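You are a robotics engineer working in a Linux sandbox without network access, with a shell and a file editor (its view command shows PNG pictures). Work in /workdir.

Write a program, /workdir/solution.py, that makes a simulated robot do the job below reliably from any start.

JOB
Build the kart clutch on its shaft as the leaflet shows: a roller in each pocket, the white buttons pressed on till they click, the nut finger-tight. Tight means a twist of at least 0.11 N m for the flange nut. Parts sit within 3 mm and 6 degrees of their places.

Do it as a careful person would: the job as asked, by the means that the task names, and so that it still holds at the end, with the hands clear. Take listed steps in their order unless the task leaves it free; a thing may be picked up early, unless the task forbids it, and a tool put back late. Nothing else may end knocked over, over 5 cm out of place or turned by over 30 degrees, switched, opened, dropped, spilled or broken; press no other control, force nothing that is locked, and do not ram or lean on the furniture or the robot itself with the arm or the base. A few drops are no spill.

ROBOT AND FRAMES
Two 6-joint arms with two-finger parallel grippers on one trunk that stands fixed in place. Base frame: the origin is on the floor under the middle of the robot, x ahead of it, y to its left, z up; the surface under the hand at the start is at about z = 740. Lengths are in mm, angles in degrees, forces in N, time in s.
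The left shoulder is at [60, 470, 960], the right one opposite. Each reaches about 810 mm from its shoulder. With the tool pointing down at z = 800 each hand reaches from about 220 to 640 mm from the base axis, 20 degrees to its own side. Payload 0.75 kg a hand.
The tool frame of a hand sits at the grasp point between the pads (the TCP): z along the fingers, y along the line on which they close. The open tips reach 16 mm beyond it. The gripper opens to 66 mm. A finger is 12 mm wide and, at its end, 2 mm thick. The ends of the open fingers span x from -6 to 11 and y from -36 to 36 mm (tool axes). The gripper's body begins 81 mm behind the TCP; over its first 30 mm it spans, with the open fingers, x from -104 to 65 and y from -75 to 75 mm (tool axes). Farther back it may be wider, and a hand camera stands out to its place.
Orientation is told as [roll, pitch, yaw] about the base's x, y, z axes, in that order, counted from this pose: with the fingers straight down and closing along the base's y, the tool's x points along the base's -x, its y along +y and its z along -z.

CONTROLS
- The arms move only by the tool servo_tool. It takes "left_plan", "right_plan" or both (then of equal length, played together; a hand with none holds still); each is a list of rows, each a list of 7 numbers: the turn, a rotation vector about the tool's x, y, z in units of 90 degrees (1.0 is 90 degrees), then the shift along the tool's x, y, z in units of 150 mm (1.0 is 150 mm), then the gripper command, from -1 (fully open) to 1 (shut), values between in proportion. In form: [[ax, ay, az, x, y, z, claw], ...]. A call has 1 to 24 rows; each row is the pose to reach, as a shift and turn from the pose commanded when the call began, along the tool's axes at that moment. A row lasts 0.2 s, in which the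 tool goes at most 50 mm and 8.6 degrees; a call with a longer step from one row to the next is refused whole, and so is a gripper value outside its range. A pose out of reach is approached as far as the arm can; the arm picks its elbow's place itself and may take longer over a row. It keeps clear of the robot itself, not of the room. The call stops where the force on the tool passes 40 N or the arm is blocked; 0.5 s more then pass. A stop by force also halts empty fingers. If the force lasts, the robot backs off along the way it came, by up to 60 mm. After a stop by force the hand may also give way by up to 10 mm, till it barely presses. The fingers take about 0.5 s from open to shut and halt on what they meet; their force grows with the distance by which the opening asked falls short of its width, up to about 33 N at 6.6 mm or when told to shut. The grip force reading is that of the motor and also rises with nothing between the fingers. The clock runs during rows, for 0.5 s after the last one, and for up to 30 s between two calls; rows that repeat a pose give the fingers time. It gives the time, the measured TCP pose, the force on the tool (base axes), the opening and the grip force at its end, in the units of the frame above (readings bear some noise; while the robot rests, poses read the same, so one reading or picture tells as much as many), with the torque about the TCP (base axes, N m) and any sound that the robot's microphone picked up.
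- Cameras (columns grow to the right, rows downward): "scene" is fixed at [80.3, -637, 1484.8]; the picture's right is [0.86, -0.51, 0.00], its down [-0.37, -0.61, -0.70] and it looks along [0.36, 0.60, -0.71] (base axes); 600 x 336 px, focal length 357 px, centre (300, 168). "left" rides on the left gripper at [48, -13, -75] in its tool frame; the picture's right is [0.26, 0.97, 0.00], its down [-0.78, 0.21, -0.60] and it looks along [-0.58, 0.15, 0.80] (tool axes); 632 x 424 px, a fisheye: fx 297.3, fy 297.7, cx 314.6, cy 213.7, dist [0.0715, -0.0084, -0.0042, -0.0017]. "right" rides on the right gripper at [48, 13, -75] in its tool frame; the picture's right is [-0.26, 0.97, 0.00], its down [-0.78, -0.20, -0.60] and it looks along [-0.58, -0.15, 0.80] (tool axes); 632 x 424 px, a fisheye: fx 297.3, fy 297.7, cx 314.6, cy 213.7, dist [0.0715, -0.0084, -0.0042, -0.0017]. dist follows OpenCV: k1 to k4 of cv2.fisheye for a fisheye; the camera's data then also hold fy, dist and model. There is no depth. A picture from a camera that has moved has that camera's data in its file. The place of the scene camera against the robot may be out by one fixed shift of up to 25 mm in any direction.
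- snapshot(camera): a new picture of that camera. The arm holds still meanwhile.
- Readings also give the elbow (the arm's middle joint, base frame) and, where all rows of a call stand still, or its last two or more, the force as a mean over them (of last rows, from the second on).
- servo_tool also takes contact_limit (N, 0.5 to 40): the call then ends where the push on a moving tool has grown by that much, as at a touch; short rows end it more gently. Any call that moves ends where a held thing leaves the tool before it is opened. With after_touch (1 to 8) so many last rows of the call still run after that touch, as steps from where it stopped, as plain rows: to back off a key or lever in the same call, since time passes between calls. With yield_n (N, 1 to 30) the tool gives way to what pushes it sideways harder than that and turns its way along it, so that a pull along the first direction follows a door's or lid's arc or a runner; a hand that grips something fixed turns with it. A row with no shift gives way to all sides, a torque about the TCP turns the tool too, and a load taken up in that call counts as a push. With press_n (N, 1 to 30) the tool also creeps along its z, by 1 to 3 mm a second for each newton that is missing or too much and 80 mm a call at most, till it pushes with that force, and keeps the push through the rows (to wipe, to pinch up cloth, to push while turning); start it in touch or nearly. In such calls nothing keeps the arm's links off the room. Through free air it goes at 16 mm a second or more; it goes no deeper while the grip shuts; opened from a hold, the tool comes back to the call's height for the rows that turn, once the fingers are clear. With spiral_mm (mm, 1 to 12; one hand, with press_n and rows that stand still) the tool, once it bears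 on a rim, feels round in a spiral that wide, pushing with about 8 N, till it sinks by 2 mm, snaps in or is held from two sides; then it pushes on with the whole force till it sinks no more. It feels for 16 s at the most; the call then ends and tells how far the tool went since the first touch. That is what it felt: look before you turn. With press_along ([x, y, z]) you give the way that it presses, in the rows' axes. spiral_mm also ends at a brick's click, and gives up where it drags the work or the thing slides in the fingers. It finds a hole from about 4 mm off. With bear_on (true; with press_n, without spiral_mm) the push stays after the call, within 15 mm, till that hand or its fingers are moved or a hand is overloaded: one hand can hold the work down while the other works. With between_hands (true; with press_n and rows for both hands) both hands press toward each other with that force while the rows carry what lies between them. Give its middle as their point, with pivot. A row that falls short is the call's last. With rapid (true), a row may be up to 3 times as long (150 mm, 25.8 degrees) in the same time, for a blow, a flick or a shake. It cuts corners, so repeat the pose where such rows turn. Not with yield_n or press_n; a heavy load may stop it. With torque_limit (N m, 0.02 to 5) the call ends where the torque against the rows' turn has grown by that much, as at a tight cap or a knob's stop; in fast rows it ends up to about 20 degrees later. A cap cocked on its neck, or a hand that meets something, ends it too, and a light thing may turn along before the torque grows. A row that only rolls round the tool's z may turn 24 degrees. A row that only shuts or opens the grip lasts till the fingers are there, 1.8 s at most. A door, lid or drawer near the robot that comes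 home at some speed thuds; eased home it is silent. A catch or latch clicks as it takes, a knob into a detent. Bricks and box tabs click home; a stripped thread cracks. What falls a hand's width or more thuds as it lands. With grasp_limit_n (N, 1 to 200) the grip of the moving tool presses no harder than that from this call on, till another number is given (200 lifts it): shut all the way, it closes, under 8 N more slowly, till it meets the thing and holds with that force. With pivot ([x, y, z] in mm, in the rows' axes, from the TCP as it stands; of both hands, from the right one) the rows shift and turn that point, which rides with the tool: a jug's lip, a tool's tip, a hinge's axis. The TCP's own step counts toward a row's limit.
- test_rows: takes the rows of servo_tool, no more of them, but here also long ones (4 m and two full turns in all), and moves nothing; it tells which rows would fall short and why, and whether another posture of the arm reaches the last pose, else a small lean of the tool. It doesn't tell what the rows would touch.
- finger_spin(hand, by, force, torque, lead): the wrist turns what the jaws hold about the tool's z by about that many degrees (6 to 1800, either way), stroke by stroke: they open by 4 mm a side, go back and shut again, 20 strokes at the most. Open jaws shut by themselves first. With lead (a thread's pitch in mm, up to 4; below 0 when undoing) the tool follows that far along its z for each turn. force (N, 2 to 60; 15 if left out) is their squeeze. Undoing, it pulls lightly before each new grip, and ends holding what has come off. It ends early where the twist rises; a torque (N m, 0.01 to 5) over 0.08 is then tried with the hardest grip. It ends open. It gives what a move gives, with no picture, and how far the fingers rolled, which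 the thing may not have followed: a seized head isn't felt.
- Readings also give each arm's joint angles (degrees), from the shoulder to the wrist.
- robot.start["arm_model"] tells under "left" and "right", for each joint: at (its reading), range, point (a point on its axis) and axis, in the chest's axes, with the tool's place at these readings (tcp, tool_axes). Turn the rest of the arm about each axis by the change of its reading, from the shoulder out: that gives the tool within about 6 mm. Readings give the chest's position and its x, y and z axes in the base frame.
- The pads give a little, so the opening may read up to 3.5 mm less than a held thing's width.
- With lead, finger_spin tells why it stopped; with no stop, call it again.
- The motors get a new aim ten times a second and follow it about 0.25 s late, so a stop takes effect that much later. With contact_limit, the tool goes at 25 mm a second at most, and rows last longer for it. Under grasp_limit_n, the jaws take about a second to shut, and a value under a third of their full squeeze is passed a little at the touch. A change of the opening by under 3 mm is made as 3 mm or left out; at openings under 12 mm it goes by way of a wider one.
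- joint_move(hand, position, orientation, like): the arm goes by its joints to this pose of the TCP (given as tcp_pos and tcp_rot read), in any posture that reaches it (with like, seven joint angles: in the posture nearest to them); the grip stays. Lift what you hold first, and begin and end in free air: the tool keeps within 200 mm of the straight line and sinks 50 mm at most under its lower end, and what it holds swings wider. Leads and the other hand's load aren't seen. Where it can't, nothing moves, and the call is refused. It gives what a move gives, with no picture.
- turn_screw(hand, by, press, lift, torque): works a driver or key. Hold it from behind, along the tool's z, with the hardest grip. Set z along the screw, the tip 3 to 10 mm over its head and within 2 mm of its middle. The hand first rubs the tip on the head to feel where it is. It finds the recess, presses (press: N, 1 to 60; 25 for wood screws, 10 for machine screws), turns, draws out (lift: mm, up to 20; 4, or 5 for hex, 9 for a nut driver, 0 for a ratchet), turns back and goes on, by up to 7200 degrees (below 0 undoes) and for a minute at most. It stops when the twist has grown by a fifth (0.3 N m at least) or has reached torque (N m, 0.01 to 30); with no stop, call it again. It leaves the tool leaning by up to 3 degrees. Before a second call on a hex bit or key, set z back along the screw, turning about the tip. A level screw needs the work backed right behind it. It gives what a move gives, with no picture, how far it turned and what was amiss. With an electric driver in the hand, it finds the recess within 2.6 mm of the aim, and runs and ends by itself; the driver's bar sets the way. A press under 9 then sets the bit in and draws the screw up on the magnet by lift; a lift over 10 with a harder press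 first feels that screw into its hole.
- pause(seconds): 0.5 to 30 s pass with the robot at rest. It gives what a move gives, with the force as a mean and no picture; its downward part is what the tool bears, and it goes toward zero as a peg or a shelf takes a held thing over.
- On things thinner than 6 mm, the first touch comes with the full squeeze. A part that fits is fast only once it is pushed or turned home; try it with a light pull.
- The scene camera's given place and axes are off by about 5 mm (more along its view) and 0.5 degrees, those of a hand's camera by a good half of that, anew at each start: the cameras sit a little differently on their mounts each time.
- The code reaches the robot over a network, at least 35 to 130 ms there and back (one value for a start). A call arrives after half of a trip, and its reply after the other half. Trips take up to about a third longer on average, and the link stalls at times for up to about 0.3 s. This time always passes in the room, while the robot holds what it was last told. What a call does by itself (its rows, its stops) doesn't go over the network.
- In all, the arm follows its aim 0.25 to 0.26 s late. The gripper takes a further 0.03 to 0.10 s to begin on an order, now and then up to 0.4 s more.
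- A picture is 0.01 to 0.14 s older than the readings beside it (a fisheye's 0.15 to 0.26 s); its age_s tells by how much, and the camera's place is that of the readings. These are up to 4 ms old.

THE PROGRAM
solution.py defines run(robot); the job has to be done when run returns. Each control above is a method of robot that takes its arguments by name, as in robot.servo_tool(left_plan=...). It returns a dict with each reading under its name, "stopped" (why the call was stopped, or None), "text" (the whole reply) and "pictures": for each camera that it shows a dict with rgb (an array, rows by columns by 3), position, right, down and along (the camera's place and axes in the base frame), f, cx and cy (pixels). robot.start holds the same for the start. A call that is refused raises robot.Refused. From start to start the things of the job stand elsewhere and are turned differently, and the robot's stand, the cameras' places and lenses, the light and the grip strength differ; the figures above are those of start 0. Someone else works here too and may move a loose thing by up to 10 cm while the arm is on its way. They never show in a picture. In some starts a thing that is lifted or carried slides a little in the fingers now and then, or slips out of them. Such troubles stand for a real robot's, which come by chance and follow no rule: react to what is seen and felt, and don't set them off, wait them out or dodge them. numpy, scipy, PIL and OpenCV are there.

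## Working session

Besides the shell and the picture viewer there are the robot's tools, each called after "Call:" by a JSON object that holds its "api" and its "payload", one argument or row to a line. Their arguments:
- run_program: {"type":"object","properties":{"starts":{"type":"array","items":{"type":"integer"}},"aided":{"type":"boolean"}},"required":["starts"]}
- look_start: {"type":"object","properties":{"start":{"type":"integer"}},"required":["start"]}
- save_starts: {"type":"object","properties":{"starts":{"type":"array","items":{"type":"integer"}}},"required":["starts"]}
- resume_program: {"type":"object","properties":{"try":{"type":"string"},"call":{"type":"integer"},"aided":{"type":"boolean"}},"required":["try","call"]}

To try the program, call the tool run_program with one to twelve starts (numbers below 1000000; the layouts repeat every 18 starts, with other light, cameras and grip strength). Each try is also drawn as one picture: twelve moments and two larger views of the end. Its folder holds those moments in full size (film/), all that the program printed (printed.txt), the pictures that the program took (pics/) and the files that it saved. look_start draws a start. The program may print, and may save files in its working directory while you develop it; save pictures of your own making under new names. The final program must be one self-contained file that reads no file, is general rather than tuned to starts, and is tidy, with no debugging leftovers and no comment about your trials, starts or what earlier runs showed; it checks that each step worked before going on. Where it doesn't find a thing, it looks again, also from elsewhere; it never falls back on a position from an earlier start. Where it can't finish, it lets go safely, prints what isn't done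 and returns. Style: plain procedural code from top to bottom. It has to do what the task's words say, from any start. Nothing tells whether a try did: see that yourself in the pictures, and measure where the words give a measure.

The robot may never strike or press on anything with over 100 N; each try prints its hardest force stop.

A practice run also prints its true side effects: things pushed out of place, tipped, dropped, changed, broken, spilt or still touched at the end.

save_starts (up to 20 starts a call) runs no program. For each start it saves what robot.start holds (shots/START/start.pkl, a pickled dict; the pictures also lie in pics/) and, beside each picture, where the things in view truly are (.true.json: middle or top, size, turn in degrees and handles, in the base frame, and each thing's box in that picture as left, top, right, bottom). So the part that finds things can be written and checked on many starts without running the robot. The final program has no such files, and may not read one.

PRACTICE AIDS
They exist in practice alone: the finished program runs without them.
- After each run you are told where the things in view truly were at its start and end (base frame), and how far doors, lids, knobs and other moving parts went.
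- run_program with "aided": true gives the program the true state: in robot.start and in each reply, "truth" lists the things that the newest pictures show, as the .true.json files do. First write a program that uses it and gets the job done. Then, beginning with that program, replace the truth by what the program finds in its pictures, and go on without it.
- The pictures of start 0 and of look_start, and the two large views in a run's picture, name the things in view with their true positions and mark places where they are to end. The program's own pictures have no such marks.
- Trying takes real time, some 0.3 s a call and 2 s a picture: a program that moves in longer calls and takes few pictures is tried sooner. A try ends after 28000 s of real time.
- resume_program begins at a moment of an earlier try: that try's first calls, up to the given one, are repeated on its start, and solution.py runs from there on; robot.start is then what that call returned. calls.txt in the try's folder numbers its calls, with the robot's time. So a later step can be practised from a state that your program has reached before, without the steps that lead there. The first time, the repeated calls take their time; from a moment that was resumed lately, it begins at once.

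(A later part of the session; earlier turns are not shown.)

```bash
cd /workdir && cat src/60_*.py src/65_*.py
```

```text
# ---------------------------------------------------------------- finding the parts
# A tint is a colour's lightness, redness and yellowness against the bench's wood.

LEVEL = np.eye(3)[:2]

# count, radius and height as it stands, lowest and highest tint, and the ring that has this tint
KINDS = {
    'ramp plate': (1, 50, 16, (-2, -2, -3), (2, -0.15, -0.6), (16, 46)),
    'sliding sheave': (1, 52, 34, (-1.2, -0.32, -0.62), (1, -0.05, -0.2), (14, 49)),
    'fixed sheave': (1, 52, 58, (-1.2, -0.2, 0.12), (1, 0.13, 2), (14, 49)),
    'roller': (6, 9, 13, (-2, -3, -0.45), (1, -0.28, 2), (0, 7)),
    'idler': (1, 17, 14, (-2, 0.13, 0.05), (1, 2, 2), (12, 17)),
    'spacer': (1, 16, 10, (-3, -0.3, -0.7), (-0.3, 0.04, -0.05), (9, 15.5)),
    'washer': (1, 16, 5, (-0.35, -0.3, -0.62), (1, 0, -0.14), (7.5, 15)),
    'nut': (1, 12.5, 14, (-2, -0.15, 0.14), (1, 0.15, 2), (5, 12)),
    'button': (3, 6.5, 21, (-0.05, -0.3, -0.62), (1, 0, -0.13), (0, 7))}
JIG_TINT, JIG_SIZE, JIG_HEIGHT = ((-1.3, 0.0, -0.6), (0.1, 0.5, -0.08)), np.array([128, 148]), 16
THINGS = []
WORK = {'mistaken': [], 'rests': []}


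def wood_colour(view):
    """The wood's colour in a picture, judged by its hue in this camera's other pictures."""
    if 'wood' not in view:
        top, seen = top_view(view, level_grid((200, -600), (680, 560), TABLE, 4.0), 0.3)
        colours = top[seen] if seen.sum() > 100 else view['rgb'][view['clear'] > 0].astype(np.float32)
        known = ARM[view['hand']].get('wood', np.median(colours, axis=0))
        tints = tint_of(colours, known)
        alike = (np.abs(tints) < [0.6, 0.08, 0.14]).all(1)
        view['wood'] = np.median(colours[alike], axis=0) if alike.sum() > 100 else known
    return view['wood']


def tint_of(colours, wood):
    logs = np.log(colours + 10) - np.log(wood + 10)
    return logs @ np.array([[2, 2, 2], [6, -6, 0], [3, 3, -6]], np.float32).T / 6


def tint_map(views, grid):
    """Median tint of a level grid over several pictures, and where any of them shows it."""
    layers = np.full((len(views),) + grid.shape, np.nan, np.float32)
    for layer, view in zip(layers, views):
        top, seen = top_view(view, grid, 0.4)
        layer[seen] = tint_of(top[seen], wood_colour(view))
    layers.sort(axis=0)
    count = np.isfinite(layers[..., :1]).sum(0, keepdims=True)
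    tints = np.nan_to_num(sum(np.take_along_axis(layers, k, 0)[0] for k in ((count - 1) // 2, count // 2)) / 2)
    seen = count[0, ..., 0] > 0
    wood = ((np.abs(tints) < [0.45, 0.09, 0.18]).all(2) & seen).astype(np.float32)
    size = (int(130 / (grid[1, 0, 0] - grid[0, 0, 0])),) * 2
    drift = cv2.blur(tints * wood[..., None], size) / (cv2.blur(wood, size)[..., None] + 0.03)
    return (tints - drift) * seen[..., None], seen


def within(tints, low, high):
    """How surely each tint lies between two others (0 to 1)."""
    margin = np.minimum(tints - np.float32(low), np.float32(high) - tints) / np.float32([0.2, 0.07, 0.1])
    return np.clip(0.5 + margin.min(-1), 0, 1)


def blob_scores(tints, grid, kind):
    """How much each place of a map looks like the middle of such a part."""
    low, high, (inner, outer) = KINDS[kind][3:]
    step = grid[1, 0, 0] - grid[0, 0, 0]
    span = np.arange(-int((outer + 14) / step), int((outer + 14) / step) + 1) * step
    radii = np.hypot(span[:, None], span)
    body, around = (radii >= inner) & (radii <= outer), (radii > outer + 6) & (radii < outer + 14)
    return cv2.filter2D(within(tints, low, high), -1, (body / body.sum() - around / around.sum()).astype(np.float32))


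def lying(yaw):
    """Axes of a part that lies with its own axis pointing to this azimuth."""
    return rot_z(yaw) @ rot_y(90)


def is_lying(thing):
    return abs(thing['turn'][2, 2]) < 0.7


def nearest_views(views, point, count):
    """The pictures that show a point from nearest."""
    showing = [view for view in views if sample(view['clear'], project(view, point)[None, None])[0, 0]]
    return sorted(showing, key=lambda view: np.linalg.norm(view['eye'] - point))[:count]


def hole_depth(view, position, turn):
    """How much darker the middle of a button's nearer end is than the ring round it; None if no end shows."""
    facing = unit(view['eye'] - position) @ turn[:, 2]
    span = np.linspace(-2, 2, 9)
    spots = lattice(span, span, [10.5 * np.sign(facing)])[:, None] + np.vstack([circle(1, 0), circle(4.3, 0)])[:, 0]
    pixels = project(view, position + spots @ turn.T)
    if abs(facing) < 0.4 or sample(view['clear'], pixels, cv2.INTER_NEAREST).mean() < 0.7:
        return None
    grey = np.log(sample(view['rgb'].astype(np.float32), pixels).mean(2) + 10)
    return (np.sort(grey[:, 13:])[:, 2] - grey[:, :13].mean(1)).max()


def likeness(view, kind, position, turn):
    """How much of a part at this pose has the part's hue in a picture (0 to 1)."""
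    _, radius, height, low, high, (inner, outer) = KINDS[kind]
    if kind in ('roller', 'button'):
        points = position + circle(3, radius * 0.8)[:, 0]
    else:
        top = {'fixed sheave': 6, 'sliding sheave': 18, 'ramp plate': 4, 'nut': 8}.get(kind, height)
        points = position + circle((inner + outer) / 2, top)[:, 0] @ turn.T
    pixels = project(view, points)[None]
    shown = sample(view['clear'], pixels, cv2.INTER_NEAREST)[0] > 0
    tints = tint_of(sample(view['rgb'], pixels)[0].astype(np.float32), wood_colour(view))
    return within(tints, (-9,) + low[1:], (9,) + high[1:])[shown].sum() / max(shown.sum(), 4)


def postures(kind, place):
    """The poses in which a part may rest at a place."""
    floor = TABLE + JIG_HEIGHT * (np.abs(place - WORK['axis'])[:2] < JIG_SIZE / 2).all()
    if kind == 'roller':
        return [(at_height(place, floor + z), lying(yaw)) for z in (9, 17) for yaw in (0, 90)]
    if kind == 'button':
        return [(at_height(place, floor + 6.5), lying(yaw)) for yaw in range(0, 360, 90)]
    return [(at_height(place, floor), np.eye(3))]


def twists_for(kind, turn, angle):
    """The turn about the vertical that a picture can tell for a part."""
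    return [angle * UP] if abs(turn[2, 2]) < 0.7 or 'marks' in SHAPES[kind] else []


def size_up(views, kind, place):
    """Fit a part that was spotted near a place."""
    views = nearest_views(views, place, 4)
    reach = 14 if kind == 'sliding sheave' else 7
    fits = [fit_pose(views, kind, position, turn, reach * LEVEL, twists_for(kind, turn, 60))
            for position, turn in postures(kind, place) if views]
    position, turn, support = max(fits, key=lambda fit: fit[2], default=(place, np.eye(3), 0))
    return {'kind': kind, 'position': position, 'turn': turn, 'support': support, 'fitted': False, 'lost': False}


def spot(views, tints, grid, free, kind, count):
    """The likeliest parts of a kind on the free places of a map."""
    scores = blob_scores(tints, grid, kind) * free
    found = []
    while len(found) < count + 2 and scores.max() > 0.22:
        place = grid.reshape(-1, 3)[scores.argmax()]
        thing = size_up(views, kind, place)
        doubts = sum(gap(place, other) < 15 for other in WORK['mistaken'])
        thing['score'] = scores.max() * thing['support'] * 0.6 ** doubts
        dbg('   spot', kind, thing['position'], scores.max(), thing['support'])
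        found.append(thing)
        scores[np.linalg.norm(grid - place, axis=2) < 2 * KINDS[kind][1] + 6] = 0
    return [thing for thing in sorted(found, key=lambda thing: -thing['score'])[:count] if thing['score'] > 0.24]


def outside(grid, things, margin=4):
    """Mask of the grid's places that none of these things covers."""
    free = np.ones(grid.shape[:2], bool)
    for thing in things:
        free &= np.linalg.norm(grid[..., :2] - thing['position'][:2], axis=2) > KINDS[thing['kind']][1] + margin
    return free


def find_jig(views, tints, grid):
    """Find the shaft, and mark the leaflet and what else stands behind the jig."""
    step = grid[1, 0, 0] - grid[0, 0, 0]
    scores = cv2.blur(within(tints, *JIG_TINT), tuple((JIG_SIZE[::-1] / step).astype(int).tolist()))
    place = at_height(grid.reshape(-1, 3)[scores.argmax()], TABLE)
    views = nearest_views(views, place + 30 * UP, 6)
    WORK['axis'], _, support = fit_pose(views, 'collar', place, np.eye(3), 14 * LEVEL)
    paper = ((tints[..., 2] < -0.13) & (grid[..., 0] > place[0] + 80)).astype(np.uint8)
    _, labels, boxes, _ = cv2.connectedComponentsWithStats(cv2.morphologyEx(paper, cv2.MORPH_OPEN, disc(3 / step)))
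    WORK['leaflet'] = np.zeros(grid.shape[:2], np.uint8)
    for label, (left, _, wide, _, _) in enumerate(boxes):
        if label and 200 < wide * step < 800 and left > 0:
            points = np.argwhere(labels == label)[:, ::-1]
            behind = np.c_[points[:, 0], np.full(len(points), len(grid))]
            cv2.fillConvexPoly(WORK['leaflet'], cv2.convexHull(np.vstack([points, behind])), 1)
    return scores.max() > 0.45 and support > 0.25


def find_bench(views):
    """Find the jig and the part of the bench on which things may lie; tells whether that worked."""
    for hand in HANDS:
        ARM[hand]['wood'] = np.median([wood_colour(view) for view in views if view['hand'] == hand], axis=0)
    grid = level_grid(BENCH_LOW, BENCH_HIGH, TABLE + 8, MAP_STEP)
    tints, seen = tint_map(views, grid)
    if not find_jig(views, tints, grid):
        return False
    wood = ((np.abs(tints) < [0.6, 0.1, 0.18]).all(2) & seen).astype(np.uint8)
    _, labels, boxes, _ = cv2.connectedComponentsWithStats(cv2.morphologyEx(wood, cv2.MORPH_OPEN, disc(6)))
    left, _, wide, _, _ = boxes[1 + boxes[1:, 4].argmax()]
    WORK['free'] = (WORK['leaflet'] == 0) & (np.abs(grid - WORK['axis'])[..., :2] > JIG_SIZE / 2).any(2)
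    WORK['free'][:, :left + 4] = WORK['free'][:, left + wide - 4:] = WORK['free'][grid[..., 0] < 176] = False
    return True


def find_parts(views):
    """Add to THINGS those missing parts that the pictures show."""
    grid = level_grid(BENCH_LOW, BENCH_HIGH, TABLE + 8, MAP_STEP)
    tints, raised = (tint_map(views, grid + z * UP)[0] for z in (0, 12))
    for kind in KINDS:
        missing = KINDS[kind][0] - sum(thing['kind'] == kind for thing in THINGS)
        if missing > 0:
            THINGS.extend(spot(views, raised if kind == 'roller' else tints, grid,
                               WORK['free'] & outside(grid, THINGS), kind, missing))
    WORK['rests'] += [thing['position'] for thing in loose('roller') if thing['position'][2] > TABLE + 13]


def loose(kind):
    return [thing for thing in THINGS if thing['kind'] == kind and not thing['fitted'] and not thing['lost']]


def fitted(kind):
    return [thing for thing in THINGS if thing['kind'] == kind and thing['fitted']]


# ---------------------------------------------------------------- room for the hand

# Parts as stacks of discs: (radius, top).
DISCS = {'fixed sheave': [(52, 6), (30, 12), (12, 58)], 'sliding sheave': [(52, 20), (16.5, 32)],
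         'ramp plate': [(50, 4), (15, 16)], 'roller': [(9, 9)], 'button': [(6.5, 10.5)]}
SHAFT_TOP = 126.0


def raise_disc(heights, centre, radius, top):
    mask = np.zeros(heights.shape, np.uint8)
    cell = (np.asarray(centre[:2]) - BENCH_LOW) / MAP_STEP * 8
    cv2.circle(mask, (int(cell[1]), int(cell[0])), int(radius / MAP_STEP * 8), 1, -1, shift=3)
    np.maximum(heights, np.float32(top) * mask, out=heights)


def map_ground():
    """Heights of what stays put: bench, robot, leaflet, jig and shaft."""
    grid = level_grid(BENCH_LOW, BENCH_HIGH, TABLE, MAP_STEP)
    depth = cv2.distanceTransform(WORK['leaflet'], cv2.DIST_L2, 3) * MAP_STEP
    heights = np.minimum(TABLE + (10 + 2 * depth) * (depth > 0), TABLE + 270).astype(np.float32)
    heights[(np.abs(grid - WORK['axis'])[..., :2] <= JIG_SIZE / 2).all(2)] = TABLE + JIG_HEIGHT
    for bolt in lattice((-55, 55), (-65, 65), (0,)):
        raise_disc(heights, WORK['axis'] + bolt, 8, TABLE + 22)
    heights[grid[..., 0] < 175] = TABLE + 95
    sides = grid[WORK['free'], 1]
    heights[(grid[..., 1] < sides.min() - 50) | (grid[..., 1] > sides.max() + 50)] = TABLE + 200
    raise_disc(heights, WORK['axis'], 22, TABLE + 30)
    raise_disc(heights, WORK['axis'], 8.5, TABLE + 112)
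    raise_disc(heights, WORK['axis'], 6, TABLE + SHAFT_TOP)
    WORK['ground'] = heights


def post_places(sheave, z):
    return [sheave['position'] + sheave['turn'] @ (POST_RADIUS * heading(angle) + z * UP) for angle in POSTS]


def height_maps(without=None, built=False):
    """How high things stand over the bench: closely for the fingers, widely for the rest of the hand."""
    heights = WORK['ground'].copy()
    if built:
        raise_disc(heights, WORK['axis'], 56, TABLE + 118)
    for rest_place in WORK['rests']:
        raise_disc(heights, rest_place, 44, TABLE + 12)
    for thing in THINGS:
        kind, position = thing['kind'], thing['position']
        if kind == 'sliding sheave' and all(thing is not held for held in HELD.values()):
            for post in post_places(thing, 33.5):
                raise_disc(heights, post, 2.5, post[2])
        if thing is not without and not thing['lost']:
            for radius, top in DISCS.get(kind, [KINDS[kind][1:3]]):
                raise_disc(heights, position, radius + 4 * (kind == 'button' and is_lying(thing)), position[2] + top)
    return heights, cv2.dilate(heights, disc(5))


def room_under(heights, points):
    """The least height of each set of points over a height map."""
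    cells = np.clip(((points[..., :2] - BENCH_LOW) / MAP_STEP + 0.5).astype(int), 0, np.array(heights.shape) - 1)
    return (points[..., 2] - heights[cells[..., 0], cells[..., 1]]).min(-1)


def both_fingers(width):
    return np.vstack([finger_points(width, side) for side in (-1, 1)])


def pose_costs(hand, positions, turns, widths, rise, maps):
    """How awkward tool poses are, entered from `rise` above; infinite where they can't be taken."""
    costs = 2 * (1 + turns[:, 2, 2] + sum(strain(rough_joints(hand, positions + h * UP, turns)) for h in (0, rise)))
    able = np.isfinite(costs)
    room = room_under(maps[1], positions[able, None] + HAND_BODY @ turns[able].transpose(0, 2, 1))
    costs[able] += np.where(room > 5, np.maximum((22 - room) / 17, 0) ** 2, np.inf)
    able = np.isfinite(costs)
    fingers = both_fingers(0) + widths[able, None, None] * (both_fingers(1) - both_fingers(0))
    points = positions[able, None] + fingers @ turns[able].transpose(0, 2, 1)
    costs[able] += np.where(room_under(maps[0], points) > -1.5, 0, np.inf) + 0.4 * (room_under(maps[1], points) < -1.5)
    return costs


# ---------------------------------------------------------------- choosing grips
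# A grip is the tool's place and axes in the part's own axes, the width between the pads, and a risk.

# width between the pads, and how high over the part's foot the finger tips end
UPRIGHT_GRIP = {'spacer': (32, 2), 'fixed sheave': (24, 34), 'idler': (34, 3), 'sliding sheave': (33, 23.5),
                'ramp plate': (29.5, 5.5), 'washer': (32, 0), 'nut': (18, 6)}
LEANS = (-35, -25, -10, 0, 10, 20, 28, 35, 40, 45, 50)
SLACK = 7.0


def grip_at(thing, point, facing, lean, width, risk=0.0, tilt=0.0):
    """The grip whose fingers' lowest corner is level with a point and whose pads close over it."""
    turn = rot(tilt * heading(facing)) @ tool_turn(facing, lean)
    aside = 5 * np.clip(lean / 55, -1, 1)
    lift = (5 - abs(aside)) * abs(np.sin(np.radians(lean))) + (width + SLACK) / 2 * abs(np.sin(np.radians(tilt)))
    aside -= FINGER_TIP[0] * (thing['kind'] == 'nut')
    position = point + lift * UP - turn @ (FINGER_TIP + [aside, 0, 0])
    return {'place': (position - thing['position']) @ thing['turn'], 'turn': thing['turn'].T @ turn,
            'width': width, 'risk': risk}


def final_grips(thing):
    """The grips on a part, as it lies, that serve to fit it."""
    kind, middle, axis = thing['kind'], thing['position'], thing['turn'][:, 2]
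    if kind == 'roller':
        return [grip_at(thing, middle - 1.5 * UP, azimuth(axis) + turn, lean, 13) for turn in (90, 270) for lean in LEANS]
    if kind == 'button':
        return [grip_at(thing, middle + 3 * axis - 5 * UP, azimuth(-axis), lean, 13) for lean in LEANS if lean > 30]
    (width, height), yaw = UPRIGHT_GRIP[kind], azimuth(thing['turn'][:, 0])
    turns, most = (range(30, 360, 60), 20) if kind == 'nut' else (range(0, 360, 15), 90)
    return [grip_at(thing, middle + height * UP, yaw + turn, lean, width)
            for turn in turns for lean in LEANS if abs(lean) <= most]


def other_grips(thing):
    """Further grips, good enough to carry a part to a better place."""
    kind, middle, axis = thing['kind'], thing['position'], thing['turn'][:, 2]
    if kind == 'nut':
        return [grip_at(thing, middle + 5 * UP, azimuth(thing['turn'][:, 0]) + turn, lean,
                        *((18, 0.7) if turn % 60 == 30 else (21, 1.5))) for turn in range(0, 360, 10) for lean in LEANS]
    if kind == 'button':
        return [grip_at(thing, middle + shift * axis - 5 * UP, azimuth(axis) + turn, lean,
                        round(np.abs(heading(turn)) @ [13, 21, 0]),
                        0.7 + abs(heading(2 * turn)[1]) + abs(shift) / 6 + abs(tilt) / 12, tilt)
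                for turn in range(0, 360, 10) for lean in LEANS for tilt in (-12, 0, 12)
                for shift in ((-5, 0, 5) if abs(wrap(turn, 180)) <= 30 else (0,))]
    return []


def tool_for(grip, position, turn):
    """The tool's pose when a part in this grip has that pose."""
    return position + turn @ grip['place'], turn @ grip['turn']


def grip_costs(grips, poses, rise, maps):
    """Costs by hand, pose of the part and grip."""
    positions, turns = (np.array(values) for values in zip(*poses))
    places = positions[:, None] + np.array([grip['place'] for grip in grips]) @ turns.transpose(0, 2, 1)
    tools = turns[:, None] @ np.array([grip['turn'] for grip in grips])
    widths = np.tile([grip['width'] + SLACK for grip in grips], len(poses))
    return np.array([pose_costs(hand, places.reshape(-1, 3), tools.reshape(-1, 3, 3), widths, rise, maps)
                     for hand in HANDS]).reshape(2, len(poses), len(grips))


def twist_costs(grips, poses, angle, maps):
    """Costs by hand, pose and grip of turning a part by an angle about the vertical."""
    return np.max([grip_costs(grips, [(position, rot_z(part) @ turn) for position, turn in poses], 0, maps)
                   for part in np.linspace(0, angle, abs(angle) // 15 + 1)], axis=0)


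def seat_costs(thing, grips, seats, maps):
    rise = 25 if thing['kind'] in ('roller', 'button') else TABLE + SHAFT_TOP + 12 - seats[0][0][2]
    costs = grip_costs(grips, seats, rise, maps)
    if thing['kind'] == 'nut':
        costs += twist_costs(grips, seats, -60, maps) + [25 * (1 + grip['turn'][2, 2]) for grip in grips]
    return costs


def resting(thing, place=(0, 0), yaw=0):
    """The part as it would rest on the bench at a place."""
    height = {'roller': 9, 'button': 6.5}.get(thing['kind'], 0)
    return dict(thing, position=at_height(place, TABLE + height), turn=lying(yaw) if height else rot_z(yaw))


def free_places(thing, maps):
    """Places of the bench with room to put a part down and take it again."""
    bare = (maps[0] <= TABLE) & WORK['free']
    room = cv2.distanceTransform(bare.astype(np.uint8), cv2.DIST_L2, 3) * MAP_STEP
    places = level_grid(BENCH_LOW, BENCH_HIGH, TABLE, MAP_STEP)[::20, ::20]
    wanted = max(KINDS[thing['kind']][1] + 18, 42)
    return places[(room[::20, ::20] > wanted) & (places[..., 0] > 250) & (places[..., 0] < 560)
                  & (np.abs(places[..., 1]) < 380)]


def taking_costs(thing, grips, maps):
    return grip_costs(grips, [(thing['position'], thing['turn'])], 25, maps) + [grip['risk'] for grip in grips]


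def best_plan(costs, grips, goals, direct):
    hand, goal, grip = np.unravel_index(costs.argmin(), costs.shape)
    return {'cost': costs.min(), 'hand': HANDS[hand], 'grip': grips[grip], 'goal': goals[goal], 'direct': direct}


def plan_direct(thing, seats):
    """The cheapest way to bring a part straight to one of its seats."""
    maps, grips = height_maps(thing), final_grips(thing)
    return best_plan(taking_costs(thing, grips, maps) + seat_costs(thing, grips, seats, maps), grips, seats, True)


def bench_stops(thing, maps):
    """Poses in which a part could be put down on the bench."""
    stops = [resting(thing, place, yaw) for place in free_places(thing, maps) for yaw in range(0, 360, 30)]
    return [(stop['position'], stop['turn']) for stop in stops + [resting(thing, WORK['axis'])]]


def plan_detour(thing, seats):
    """The cheapest way to bring a part to a place on the bench from which it can go to a seat."""
    maps, later, grips = height_maps(thing), height_maps(thing, built=True), final_grips(thing) + other_grips(thing)
    take = taking_costs(thing, grips, maps)
    best = np.argsort(take.min((0, 1)))[:40]
    grips, take = [grips[k] for k in best], take[..., best]
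    stops = bench_stops(thing, maps)
    again = final_grips(resting(thing))
    again = again[::1 if len(again) < 50 else 5]
    onward = grip_costs(again, stops, 25, later) + seat_costs(thing, again, seats, maps).min(1, keepdims=True)
    costs = 0.6 * (take + grip_costs(grips, stops, 25, maps)) + onward.min((0, 2))[:, None] + 1.5
    return best_plan(costs, grips, stops, False)


def plan_move(thing, seats):
    plan = plan_direct(thing, seats)
    return plan if plan['cost'] < 3 else min(plan, plan_detour(thing, seats), key=lambda plan: plan['cost'])


def in_shadow(thing):
    """Whether the finished clutch would make a part much harder to take."""
    grips = final_grips(thing) + other_grips(thing)
    now, later = (taking_costs(thing, grips, height_maps(thing, built)).min() for built in (False, True))
    return later > now + 1 or np.isinf(later)
```

```bash
cd /workdir && cat src/70_*.py src/80_*.py
```

```text
# ---------------------------------------------------------------- getting about

MASS = {'spacer': 0.04, 'fixed sheave': 0.35, 'idler': 0.04, 'sliding sheave': 0.3, 'ramp plate': 0.2}


def held_pose(hand):
    """Position and axes of the part in a hand."""
    (tip, tool), grip = pose(hand), HELD[hand]['grip']
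    turn = tool @ grip['turn'].T
    return tip - turn @ grip['place'], turn


def in_tool(hand, points=np.zeros(3)):
    """Points of the held part in the tool frame."""
    grip = HELD[hand]['grip']
    return (points - grip['place']) @ grip['turn']


def foot_of(kind):
    return {'roller': -6.5, 'button': -10.5}.get(kind, 0.0)


def top_of(thing):
    kind = thing['kind']
    return thing['position'][2] + (KINDS[kind][1] if is_lying(thing) else foot_of(kind) + KINDS[kind][2])


def hull_of(kind):
    radius, height = KINDS[kind][1:3]
    rings = (radius, 0), (radius / 2, 0), (min(radius, 17), height)
    return np.vstack([circle(ring, foot_of(kind) + z)[:, 0] for ring, z in rings])


def room_at(hand, q, heights):
    """How high the hand and what it holds are over a height map."""
    points = [HAND_BODY, both_fingers(ARM[hand]['width'])]
    points += [in_tool(hand, hull_of(HELD[hand]['kind']))] if HELD[hand] else []
    tip, tool = true_tool(hand, q)
    return room_under(heights, tip + np.vstack(points) @ tool.T)


def raised(hand, q, by):
    """Joint readings with the finger tips straight higher; the tool tilts where the arm is too short."""
    tip, tool = true_tool(hand, q)
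    upper = joints_for(hand, tip + by * UP, tool)
    if not strain(upper) < strain(q) + 0.15 or not np.isfinite(strain(upper)):
        upper = nudged(hand, q, FINGER_TIP, by * UP, joints=(0, 1, 2))
    return np.clip(upper, JOINT_LOW, JOINT_HIGH)


def withdraw(robot, hand):
    """Go straight up until the hand and what it holds are over everything near."""
    heights, path = cv2.dilate(height_maps(HELD[hand])[1], disc(8)), [ARM[hand]['q']]
    while room_at(hand, path[-1], heights) < 8 and len(path) < 16:
        path.append(raised(hand, path[-1], 8))
    follow(robot, hand, path[1:], 0.25, False)


def travel(robot, hand, goal):
    """Go to these joint readings over whatever stands between, and over loose parts wherever they may be."""
    if np.abs(ARM[OTHER[hand]]['q'] - PARK[OTHER[hand]]).max() > 8 and goal is not PARK[hand]:
        travel(robot, OTHER[hand], PARK[OTHER[hand]])
    if ARM[hand]['astray']:
        reset_aim(robot, hand)
    tallest = max([KINDS[kind][2] for kind in KINDS if not fitted(kind)], default=0)
    heights = np.maximum(height_maps(HELD[hand])[1], TABLE + tallest - 6)
    out, back = [ARM[hand]['q']], [goal]
    for _ in range(30):
        rooms = [room_at(hand, q, heights) for q in np.linspace(out[-1], back[-1], 24)]
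        if min(rooms) > 14:
            break
        lower = min(out, back, key=lambda path: true_tool(hand, path[-1])[0][2])
        lower = out if rooms[0] <= 14 else back if rooms[-1] <= 14 else lower
        lower.append(raised(hand, lower[-1], 16))
    follow(robot, hand, out[1:] + back[::-1])


def look_at(robot, hand, target, distance, slant):
    """A picture of a point from this far, about `slant` degrees off the vertical."""
    turns = np.array([tool_turn(facing, lean) for facing in range(0, 360, 15) for lean in range(-20, 55, 10)])
    place = mount(hand)[0]
    ray = unit(FINGER_TIP + [14, 0, 0] - place)
    positions = target - turns @ (place + distance * ray)
    costs = pose_costs(hand, positions, turns, np.full(len(turns), 66), 0, height_maps())
    costs += ((np.degrees(np.arccos(-turns[:, 2] @ ray)) - slant) / 12) ** 2
    costs += np.abs(rough_joints(hand, positions, turns) - ARM[hand]['q']).max(1) / 150
    if not np.isfinite(costs.min()):
        raise RuntimeError('the %s hand has no place to look from' % hand)
    ARM[hand]['claw'] = -1.0
    travel(robot, hand, joints_for(hand, positions[costs.argmin()], turns[costs.argmin()]))
    return look(robot, hand)


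def nearer_hand(point):
    return min(HANDS, key=lambda hand: gap(point, SHOULDER[hand]))


def off_by(hand, point, goal):
    tip, tool = pose(hand)
    return goal - tip - tool @ point


def bring(robot, hand, point, goal, level, upright=1.5):
    """Nudge a point of the tool through free air until it is within these distances of a goal."""
    for k in range(7):
        error = off_by(hand, point, goal)
        if np.hypot(error[0], error[1]) < level + 0.1 * k and abs(error[2]) < upright:
            break
        tip, tool = pose(hand)
        if np.linalg.norm(error) > 4:
            q = joints_for(hand, tip + error, tool)
        else:
            q = nudged(hand, ARM[hand]['q'], point, error, joints=(3, 4, 5))
            if abs(true_tool(hand, q)[0][2] - tip[2] - error[2]) > 0.7 * upright:
                q = nudged(hand, ARM[hand]['q'], point, error)
        follow(robot, hand, [q])
    dbg('bring', k, off_by(hand, point, goal))


def slide(robot, hand, point, goal, turn=None):
    """Move a point of the tool slowly along a straight line, the tool keeping near a turn."""
    tool, error = pose(hand)[1], off_by(hand, point, goal)
    turn = tool if turn is None else turn
    if np.linalg.norm(error) < 14 and np.linalg.norm(rotvec(turn @ tool.T)) < 2:
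        path = [nudged(hand, ARM[hand]['q'], point, error)]
    else:
        path = [joints_for(hand, goal - share * error - turn @ point, turn) for share in (0.75, 0.5, 0.25, 0)]
    return follow(robot, hand, path, 0.1, False)


def arc(hand, point, centre, turn, angle):
    """Joint readings that turn the tool about the vertical from a turn on, a point of it staying at a centre."""
    turns = [rot_z(part) @ turn for part in np.linspace(0, angle, int(abs(angle) / 10) + 2)[1:]]
    return np.array([joints_for(hand, centre - turn @ point, turn) for turn in turns])


# ---------------------------------------------------------------- taking and leaving parts

def viewpoint(hand, position, turn, maps):
    """Joint readings a little back from a tool pose, from which the camera sees what it would grip."""
    places = np.array([position - back * turn[:, 2] + up * UP for back, up in ((32, 14), (20, 24), (0, 32), (0, 25))])
    costs = pose_costs(hand, places, np.array([turn] * 4), np.full(4, 50), 0, maps) + [0, 0.5, 1, 3]
    return joints_for(hand, places[costs.argmin() if np.isfinite(costs.min()) else -1], turn)


def tell_ends(view, button, position, turn):
    """Fit a lying button both ways round, and tell its open end from its cap."""
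    ends = sorted([turn, turn @ rot_x(180)], key=lambda turn: (view['eye'] - position) @ turn[:, 2])
    fits = [fit_pose([view], 'button', position, turn, 3 * LEVEL, [15 * UP]) for turn in ends]
    depth = hole_depth(view, *fits[0][:2])
    dbg('  hole', depth, fits[0][2], fits[1][2])
    trust, button['trust'] = button.get('trust', 0.01), 0.04
    if depth is None or 0.1 < depth < 0.5:
        return max(fits, key=lambda fit: fit[2] + trust * fit[1][:, 2] @ button['turn'][:, 2])
    return fits[int(depth < 0.3)]


def sight(view, thing):
    """Measure a part in a close picture; tells whether it lies as it was thought to."""
    kind, place = thing['kind'], thing['position']
    yaws = {'button': (0, 90, 180, 270), 'roller': (0, 90), 'sliding sheave': (0, 60), 'ramp plate': (0, 60)}
    reach, angle = (13, 48) if is_lying(thing) else (8, 32)
    turns = [rot_z(yaw) @ thing['turn'] for yaw in yaws.get(kind, [0])]
    fits = [fit_pose([view], kind, place, turn, reach * LEVEL, twists_for(kind, turn, angle)) for turn in turns]
    position, turn, support = max(fits, key=lambda fit: fit[2])
    dbg('  fits', np.round([100 * fit[2] for fit in fits]))
    if kind == 'button':
        position, turn, support = tell_ends(view, thing, position, turn)
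    shifted, turned = gap(position, place), np.linalg.norm(rotvec(turn @ thing['turn'].T))
    dbg('sight', kind, position - place, turned, support, likeness(view, kind, position, turn))
    if support < 0.3 or likeness(view, kind, position, turn) < 0.25:
        thing.update(lost=not thing['fitted'])
        WORK['mistaken'].append(place)
        raise RuntimeError('the %s is not where it was' % kind)
    thing.update(position=position, turn=turn)
    return shifted < 6 and turned < 12


def note_grip(view, position, turn):
    """Keep how the part lies in the hand that took this picture."""
    thing = HELD[view['hand']]
    thing['grip'] = dict(thing['grip'], place=(view['tip'] - position) @ turn, turn=turn.T @ view['tool'])


def take(robot, hand, thing, grip):
    """Grip a part; tells whether it lay so that this grip could be taken."""
    ARM[hand]['claw'] = 1 - 50 / 33
    travel(robot, hand, viewpoint(hand, *tool_for(grip, thing['position'], thing['turn']), height_maps(thing)))
    if not sight(look(robot, hand), thing):
        return False
    position, turn = tool_for(grip, thing['position'], thing['turn'])
    tips = position + turn @ FINGER_TIP
    above = max(top_of(thing) + 6 - tips[2], 10) * UP
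    ARM[hand]['claw'] = 1 - (grip['width'] + SLACK + 1) / 33
    follow(robot, hand, [joints_for(hand, position + above, turn)], 0.3)
    bring(robot, hand, FINGER_TIP, tips + above, 1.2, 4)
    for _ in range(3):
        if abs(off_by(hand, FINGER_TIP, tips)[2]) > 0.9:
            slide(robot, hand, FINGER_TIP, tips)
    dbg('down', off_by(hand, FINGER_TIP, tips), ARM[hand]['force'])
    if off_by(hand, FINGER_TIP, tips)[2] < -4.5:
        raise RuntimeError('the fingers met something over the %s' % thing['kind'])
    width = set_grip(robot, hand, 0)
    dbg('gripped', off_by(hand, FINGER_TIP, tips), width)
    if not -5 < width - grip['width'] < 2.5 and (not grip['risk'] or width < 8):
        set_grip(robot, hand, max(width, grip['width']) + SLACK)
        raise RuntimeError('the grip on the %s missed' % thing['kind'])
    view = look(robot, hand)
    across = unit(at_height(view['tool'][:, 1], 0))
    middle = thing['position'] + across * ((view['tip'] + view['tool'] @ FINGER_TIP - thing['position']) @ across)
    position, turn, support = fit_pose([view], thing['kind'], middle, thing['turn'],
                                       [0.7 * across, 4 * np.cross(UP, across)],
                                       twists_for(thing['kind'], thing['turn'], 10), 0.04)
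    dbg('in hand', (position - middle) @ np.array([np.cross(across, UP), across, UP]).T, support)
    HELD[hand], LOAD[hand], thing['grip'] = thing, MASS.get(thing['kind'], 0.0), grip
    note_grip(view, position, turn)
    return True


def check_grip(view):
    """Measure again how the part lies in the hand; tells whether it has stayed as it was."""
    hand = view['hand']
    (position, turn), (x, y, z), kind = held_pose(hand), view['tool'].T, HELD[hand]['kind']
    stayed = fit_pose([view], kind, position, turn, [0.7 * x, 0.7 * y])
    slid = fit_pose([view], kind, position, turn, [7 * x, 0.7 * y, 7 * z], [16 * y], 0.04)
    dbg('regrip', (slid[0] - position) @ view['tool'], rotvec(slid[1] @ turn.T) @ y, slid[2], stayed[2])
    best = slid if slid[2] > 1.3 * stayed[2] else stayed
    if best[2] < 0.3:
        raise RuntimeError('the %s has shifted too far in the fingers' % kind)
    note_grip(view, *best[:2])
    return best is stayed


def without_held(view):
    position, turn = held_pose(view['hand'])
    return masked(view, position + hull_of(HELD[view['hand']]['kind']) @ turn.T)


def hover(robot, hand, position, turn):
    """Carry the held part to a pose in the air; gives a picture in which its place in the hand is known."""
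    travel(robot, hand, joints_for(hand, *tool_for(HELD[hand]['grip'], position, turn)))
    for _ in range(3):
        view = look(robot, hand)
        if check_grip(view):
            break
        q = joints_for(hand, *tool_for(HELD[hand]['grip'], position, turn))
        if not np.isfinite(strain(q)):
            raise RuntimeError('the %s has turned too far in the fingers' % HELD[hand]['kind'])
        follow(robot, hand, [q], 0.2)
    return view


def feel_round(robot, hand, point, radius):
    """Circle with a light push, so that a part finds its way past the edge it rests on."""
    q = ARM[hand]['q']
    path = [nudged(hand, q, point, radius * heading(angle) - 3 * UP, radius * heading(2 * angle)[1])
            for angle in range(0, 450, 45)]
    follow(robot, hand, path + [nudged(hand, q, point, -3 * UP)], 0.08, False)


def work_down(robot, hand, point, goal, edges, leeway):
    """Lower a point of the held part past edges at these heights over a goal; gives the height that is left."""
    turn, radii, stalls = pose(hand)[1], [3, 4, 5, 6], 0
    for _ in range(50):
        left = -off_by(hand, point, goal)[2]
        if left < 1:
            break
        step = np.clip(min([left - edge for edge in edges if edge < left + 3] + [left]) + 2, 5.5, 13)
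        slide(robot, hand, point, goal + max(left - step, -2) * UP, turn)
        now = -off_by(hand, point, goal)[2]
        dbg('sink', left, step, off_by(hand, point, goal), ARM[hand]['force'])
        stalls = stalls + 1 if left - now < 1.5 else 0
        if stalls > (0 if bearing(hand) > 3.5 else 2):
            if now < leeway or not radii:
                break
            stalls = 0
            feel_round(robot, hand, point, radii.pop(0))
            dbg('felt', off_by(hand, point, goal), ARM[hand]['force'])
            if now + off_by(hand, point, goal)[2] > 1.8:
                goal = goal - 0.7 * at_height(off_by(hand, point, goal), 0)
    return -off_by(hand, point, goal)[2]


def let_go(robot, hand):
    thing = HELD[hand]
    rest(robot, hand)
    thing['position'], thing['turn'] = held_pose(hand)
    LOAD[hand], HELD[hand] = 0.0, None
    set_grip(robot, hand, ARM[hand]['width'] + SLACK + 2)
    withdraw(robot, hand)


def put_down(robot, hand, position, turn):
    """Set the held part on the bench."""
    thing = HELD[hand]
    travel(robot, hand, joints_for(hand, *tool_for(thing['grip'], position + 12 * UP, turn)))
    middle = in_tool(hand)
    for _ in range(3):
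        if off_by(hand, middle, position)[2] < -0.7:
            slide(robot, hand, middle, held_pose(hand)[0] + (off_by(hand, middle, position)[2] - 1) * UP)
    dbg('put down', off_by(hand, middle, position))
    let_go(robot, hand)
    thing.update(resting(thing, thing['position'], azimuth(thing['turn'][:, 2 * is_lying(thing)])))


def free_hands(robot):
    """After a setback: lift both hands clear, and put down what they hold."""
    for hand in HANDS:
        rest(robot, hand)
        if HELD[hand] and HELD[hand]['fitted']:
            let_go(robot, hand)
        withdraw(robot, hand)
        if HELD[hand]:
            thing, maps = HELD[hand], height_maps(HELD[hand])
            stops = bench_stops(thing, maps)
            costs = grip_costs([thing['grip']], stops, 25, maps)[HANDS.index(hand), :, 0]
            put_down(robot, hand, *stops[costs.argmin()])


def without_clutch(views):
    built = WORK['axis'] + np.vstack([circle(52, z)[:, 0] for z in (40, 110)])
    return [masked(view, built) for view in views] if fitted('fixed sheave') else views


def seek(robot, kind):
    """Look for parts that went missing: round where they were, then over the whole bench."""
    places = [thing['position'] for thing in THINGS if thing['lost']]
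    THINGS[:] = [thing for thing in THINGS if not thing['lost']]
    for place in places:
        find_parts(without_clutch([look_at(robot, nearer_hand(place), at_height(place, TABLE) + 50 * heading(angle),
                                           300, 15) for angle in (0, 120, 240)]))
    for swing in (7, -6, 0):
        if loose(kind):
            break
        for hand in HANDS:
            travel(robot, hand, PARK[hand])
        views = without_clutch(survey(robot, swing))
        THINGS[:] = [thing for thing in THINGS if thing['fitted']]
        find_parts(views)
    if not loose(kind):
        raise LookupError('no %s is to be seen' % kind)


# ---------------------------------------------------------------- parts that go on the shaft

# The heights over the bench at which a part's foot meets an edge on its way down, and its seat.
STAGES = {'spacer': (126, 112, 30), 'fixed sheave': (126, 112, 40), 'idler': (126, 112, 98, 52),
          'sliding sheave': (126, 112, 98, 66), 'ramp plate': (126, 112, 108, 98), 'washer': (126, 114),
          'nut': (126, 119)}


def on_shaft(kind):
    """Whether a part of this kind has been left on the shaft short of being fitted."""
    return any(gap(thing['position'], WORK['axis']) < 5 for thing in loose(kind))


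def height_on_shaft(robot, hand, thing):
    """Look along the shaft for a part and note where it is; gives its height over its seat."""
    kind, seat = thing['kind'], WORK['axis'] + STAGES[thing['kind']][-1] * UP
    view = look_at(robot, hand, seat + 12 * UP, 170, 38)
    turn = rot_z(azimuth(thing['turn'][:, 0]))
    fits = [fit_pose([view], kind, seat + z * UP, turn, [*1.5 * LEVEL, 5 * UP], twists_for(kind, turn, 30), 0.03)
            for z in range(0, int(SHAFT_TOP) + 6 - STAGES[kind][-1], 8)]
    scores = [support + 0.2 * likeness(view, kind, position, turn) for position, turn, support in fits]
    position, turn, support = fits[np.argmax(scores)]
    dbg('on shaft', kind, position - seat, support, np.round(100 * np.array(scores)))
    if support < 0.3:
        thing.update(position=seat, fitted=False, lost=True)
        raise RuntimeError('the %s is not on the shaft' % kind)
    thing.update(position=position, turn=turn)
    return position[2] - seat[2]


def thread_on(robot, hand, seat):
    """Lower the held ring over the shaft to its seat."""
    thing, axis = HELD[hand], WORK['axis']
    stages = np.array(STAGES[thing['kind']])
    hover(robot, hand, axis + (SHAFT_TOP + 10) * UP, seat[1])
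    bring(robot, hand, in_tool(hand), axis + (SHAFT_TOP + 6) * UP, 0.9, 2.5)
    left = work_down(robot, hand, in_tool(hand), seat[0], stages - stages[-1], 4.5)
    if left + stages[-1] > SHAFT_TOP - 4.5:
        raise RuntimeError('the %s does not go over the shaft' % thing['kind'])
    let_go(robot, hand)
    if height_on_shaft(robot, hand, thing) > 4:
        raise RuntimeError('the %s hangs over its seat' % thing['kind'])
    thing.update(fitted=True, position=seat[0])


def screw_on(robot, hand, seat):
    """Start the held nut on the thread and turn it, stroke by stroke, until it is tight."""
    nut, top = HELD[hand], WORK['axis'] + (SHAFT_TOP - 1) * UP
    hover(robot, hand, top + 10 * UP, seat[1])
    foot, turn = in_tool(hand), tool_for(nut['grip'], *seat)[1]
    bring(robot, hand, foot, top + 6 * UP, 0.6, 2)
    work_down(robot, hand, foot, top - 4 * UP, [4], 9)
    feel_round(robot, hand, foot, 2)
    start = held_pose(hand)[0]
    dbg('nut on', start - top, ARM[hand]['force'])
    start = (start + at_height(top, start[2])) / 2
    stroke = 120 if np.isfinite(strain(arc(hand, foot, start, turn, -120))).all() else 60
    nut['fitted'], halts = True, 0
    for turned in range(0, 2200, stroke):
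        centre = start - min(turned / 360 * NUT_PITCH, 6) * UP
        done = 0
        while halts < 3:
            path = arc(hand, foot, centre - 1 * UP, rot_z(-done) @ turn, done - stroke)
            if follow(robot, hand, path, 0.9, False, torque_limit=NUT_TORQUE):
                halts = 0
                break
            before, done = done, -rotvec(pose(hand)[1] @ turn.T)[2]
            halts = halts + 1 if done - before < 15 else 1
            dbg('halt', turned, done, ARM[hand]['width'], robot.last[hand + '_ft_torque'])
        dbg('stroke', turned, off_by(hand, foot, centre), ARM[hand]['force'], robot.last[hand + '_ft_torque'], ARM[hand]['width'])
        if halts:
            break
        HELD[hand] = None
        set_grip(robot, hand, 29)
        centre = centre - stroke / 360 * NUT_PITCH * UP * (turned < 1400)
        follow(robot, hand, arc(hand, foot, centre, rot_z(-stroke) @ turn, stroke), 1.4, False)
        bring(robot, hand, foot, centre, 1.2, 1.2)
        if set_grip(robot, hand, 0) > 21.5:
            start = start + 1.2 * UP
        HELD[hand] = nut
    let_go(robot, hand)
    nut['fitted'] = False
    if height_on_shaft(robot, hand, nut) > 3 or not halts:
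        raise RuntimeError('the nut has not run down tight')
    nut['fitted'] = True


NUT_PITCH, NUT_TORQUE = 1.5, 0.22
```

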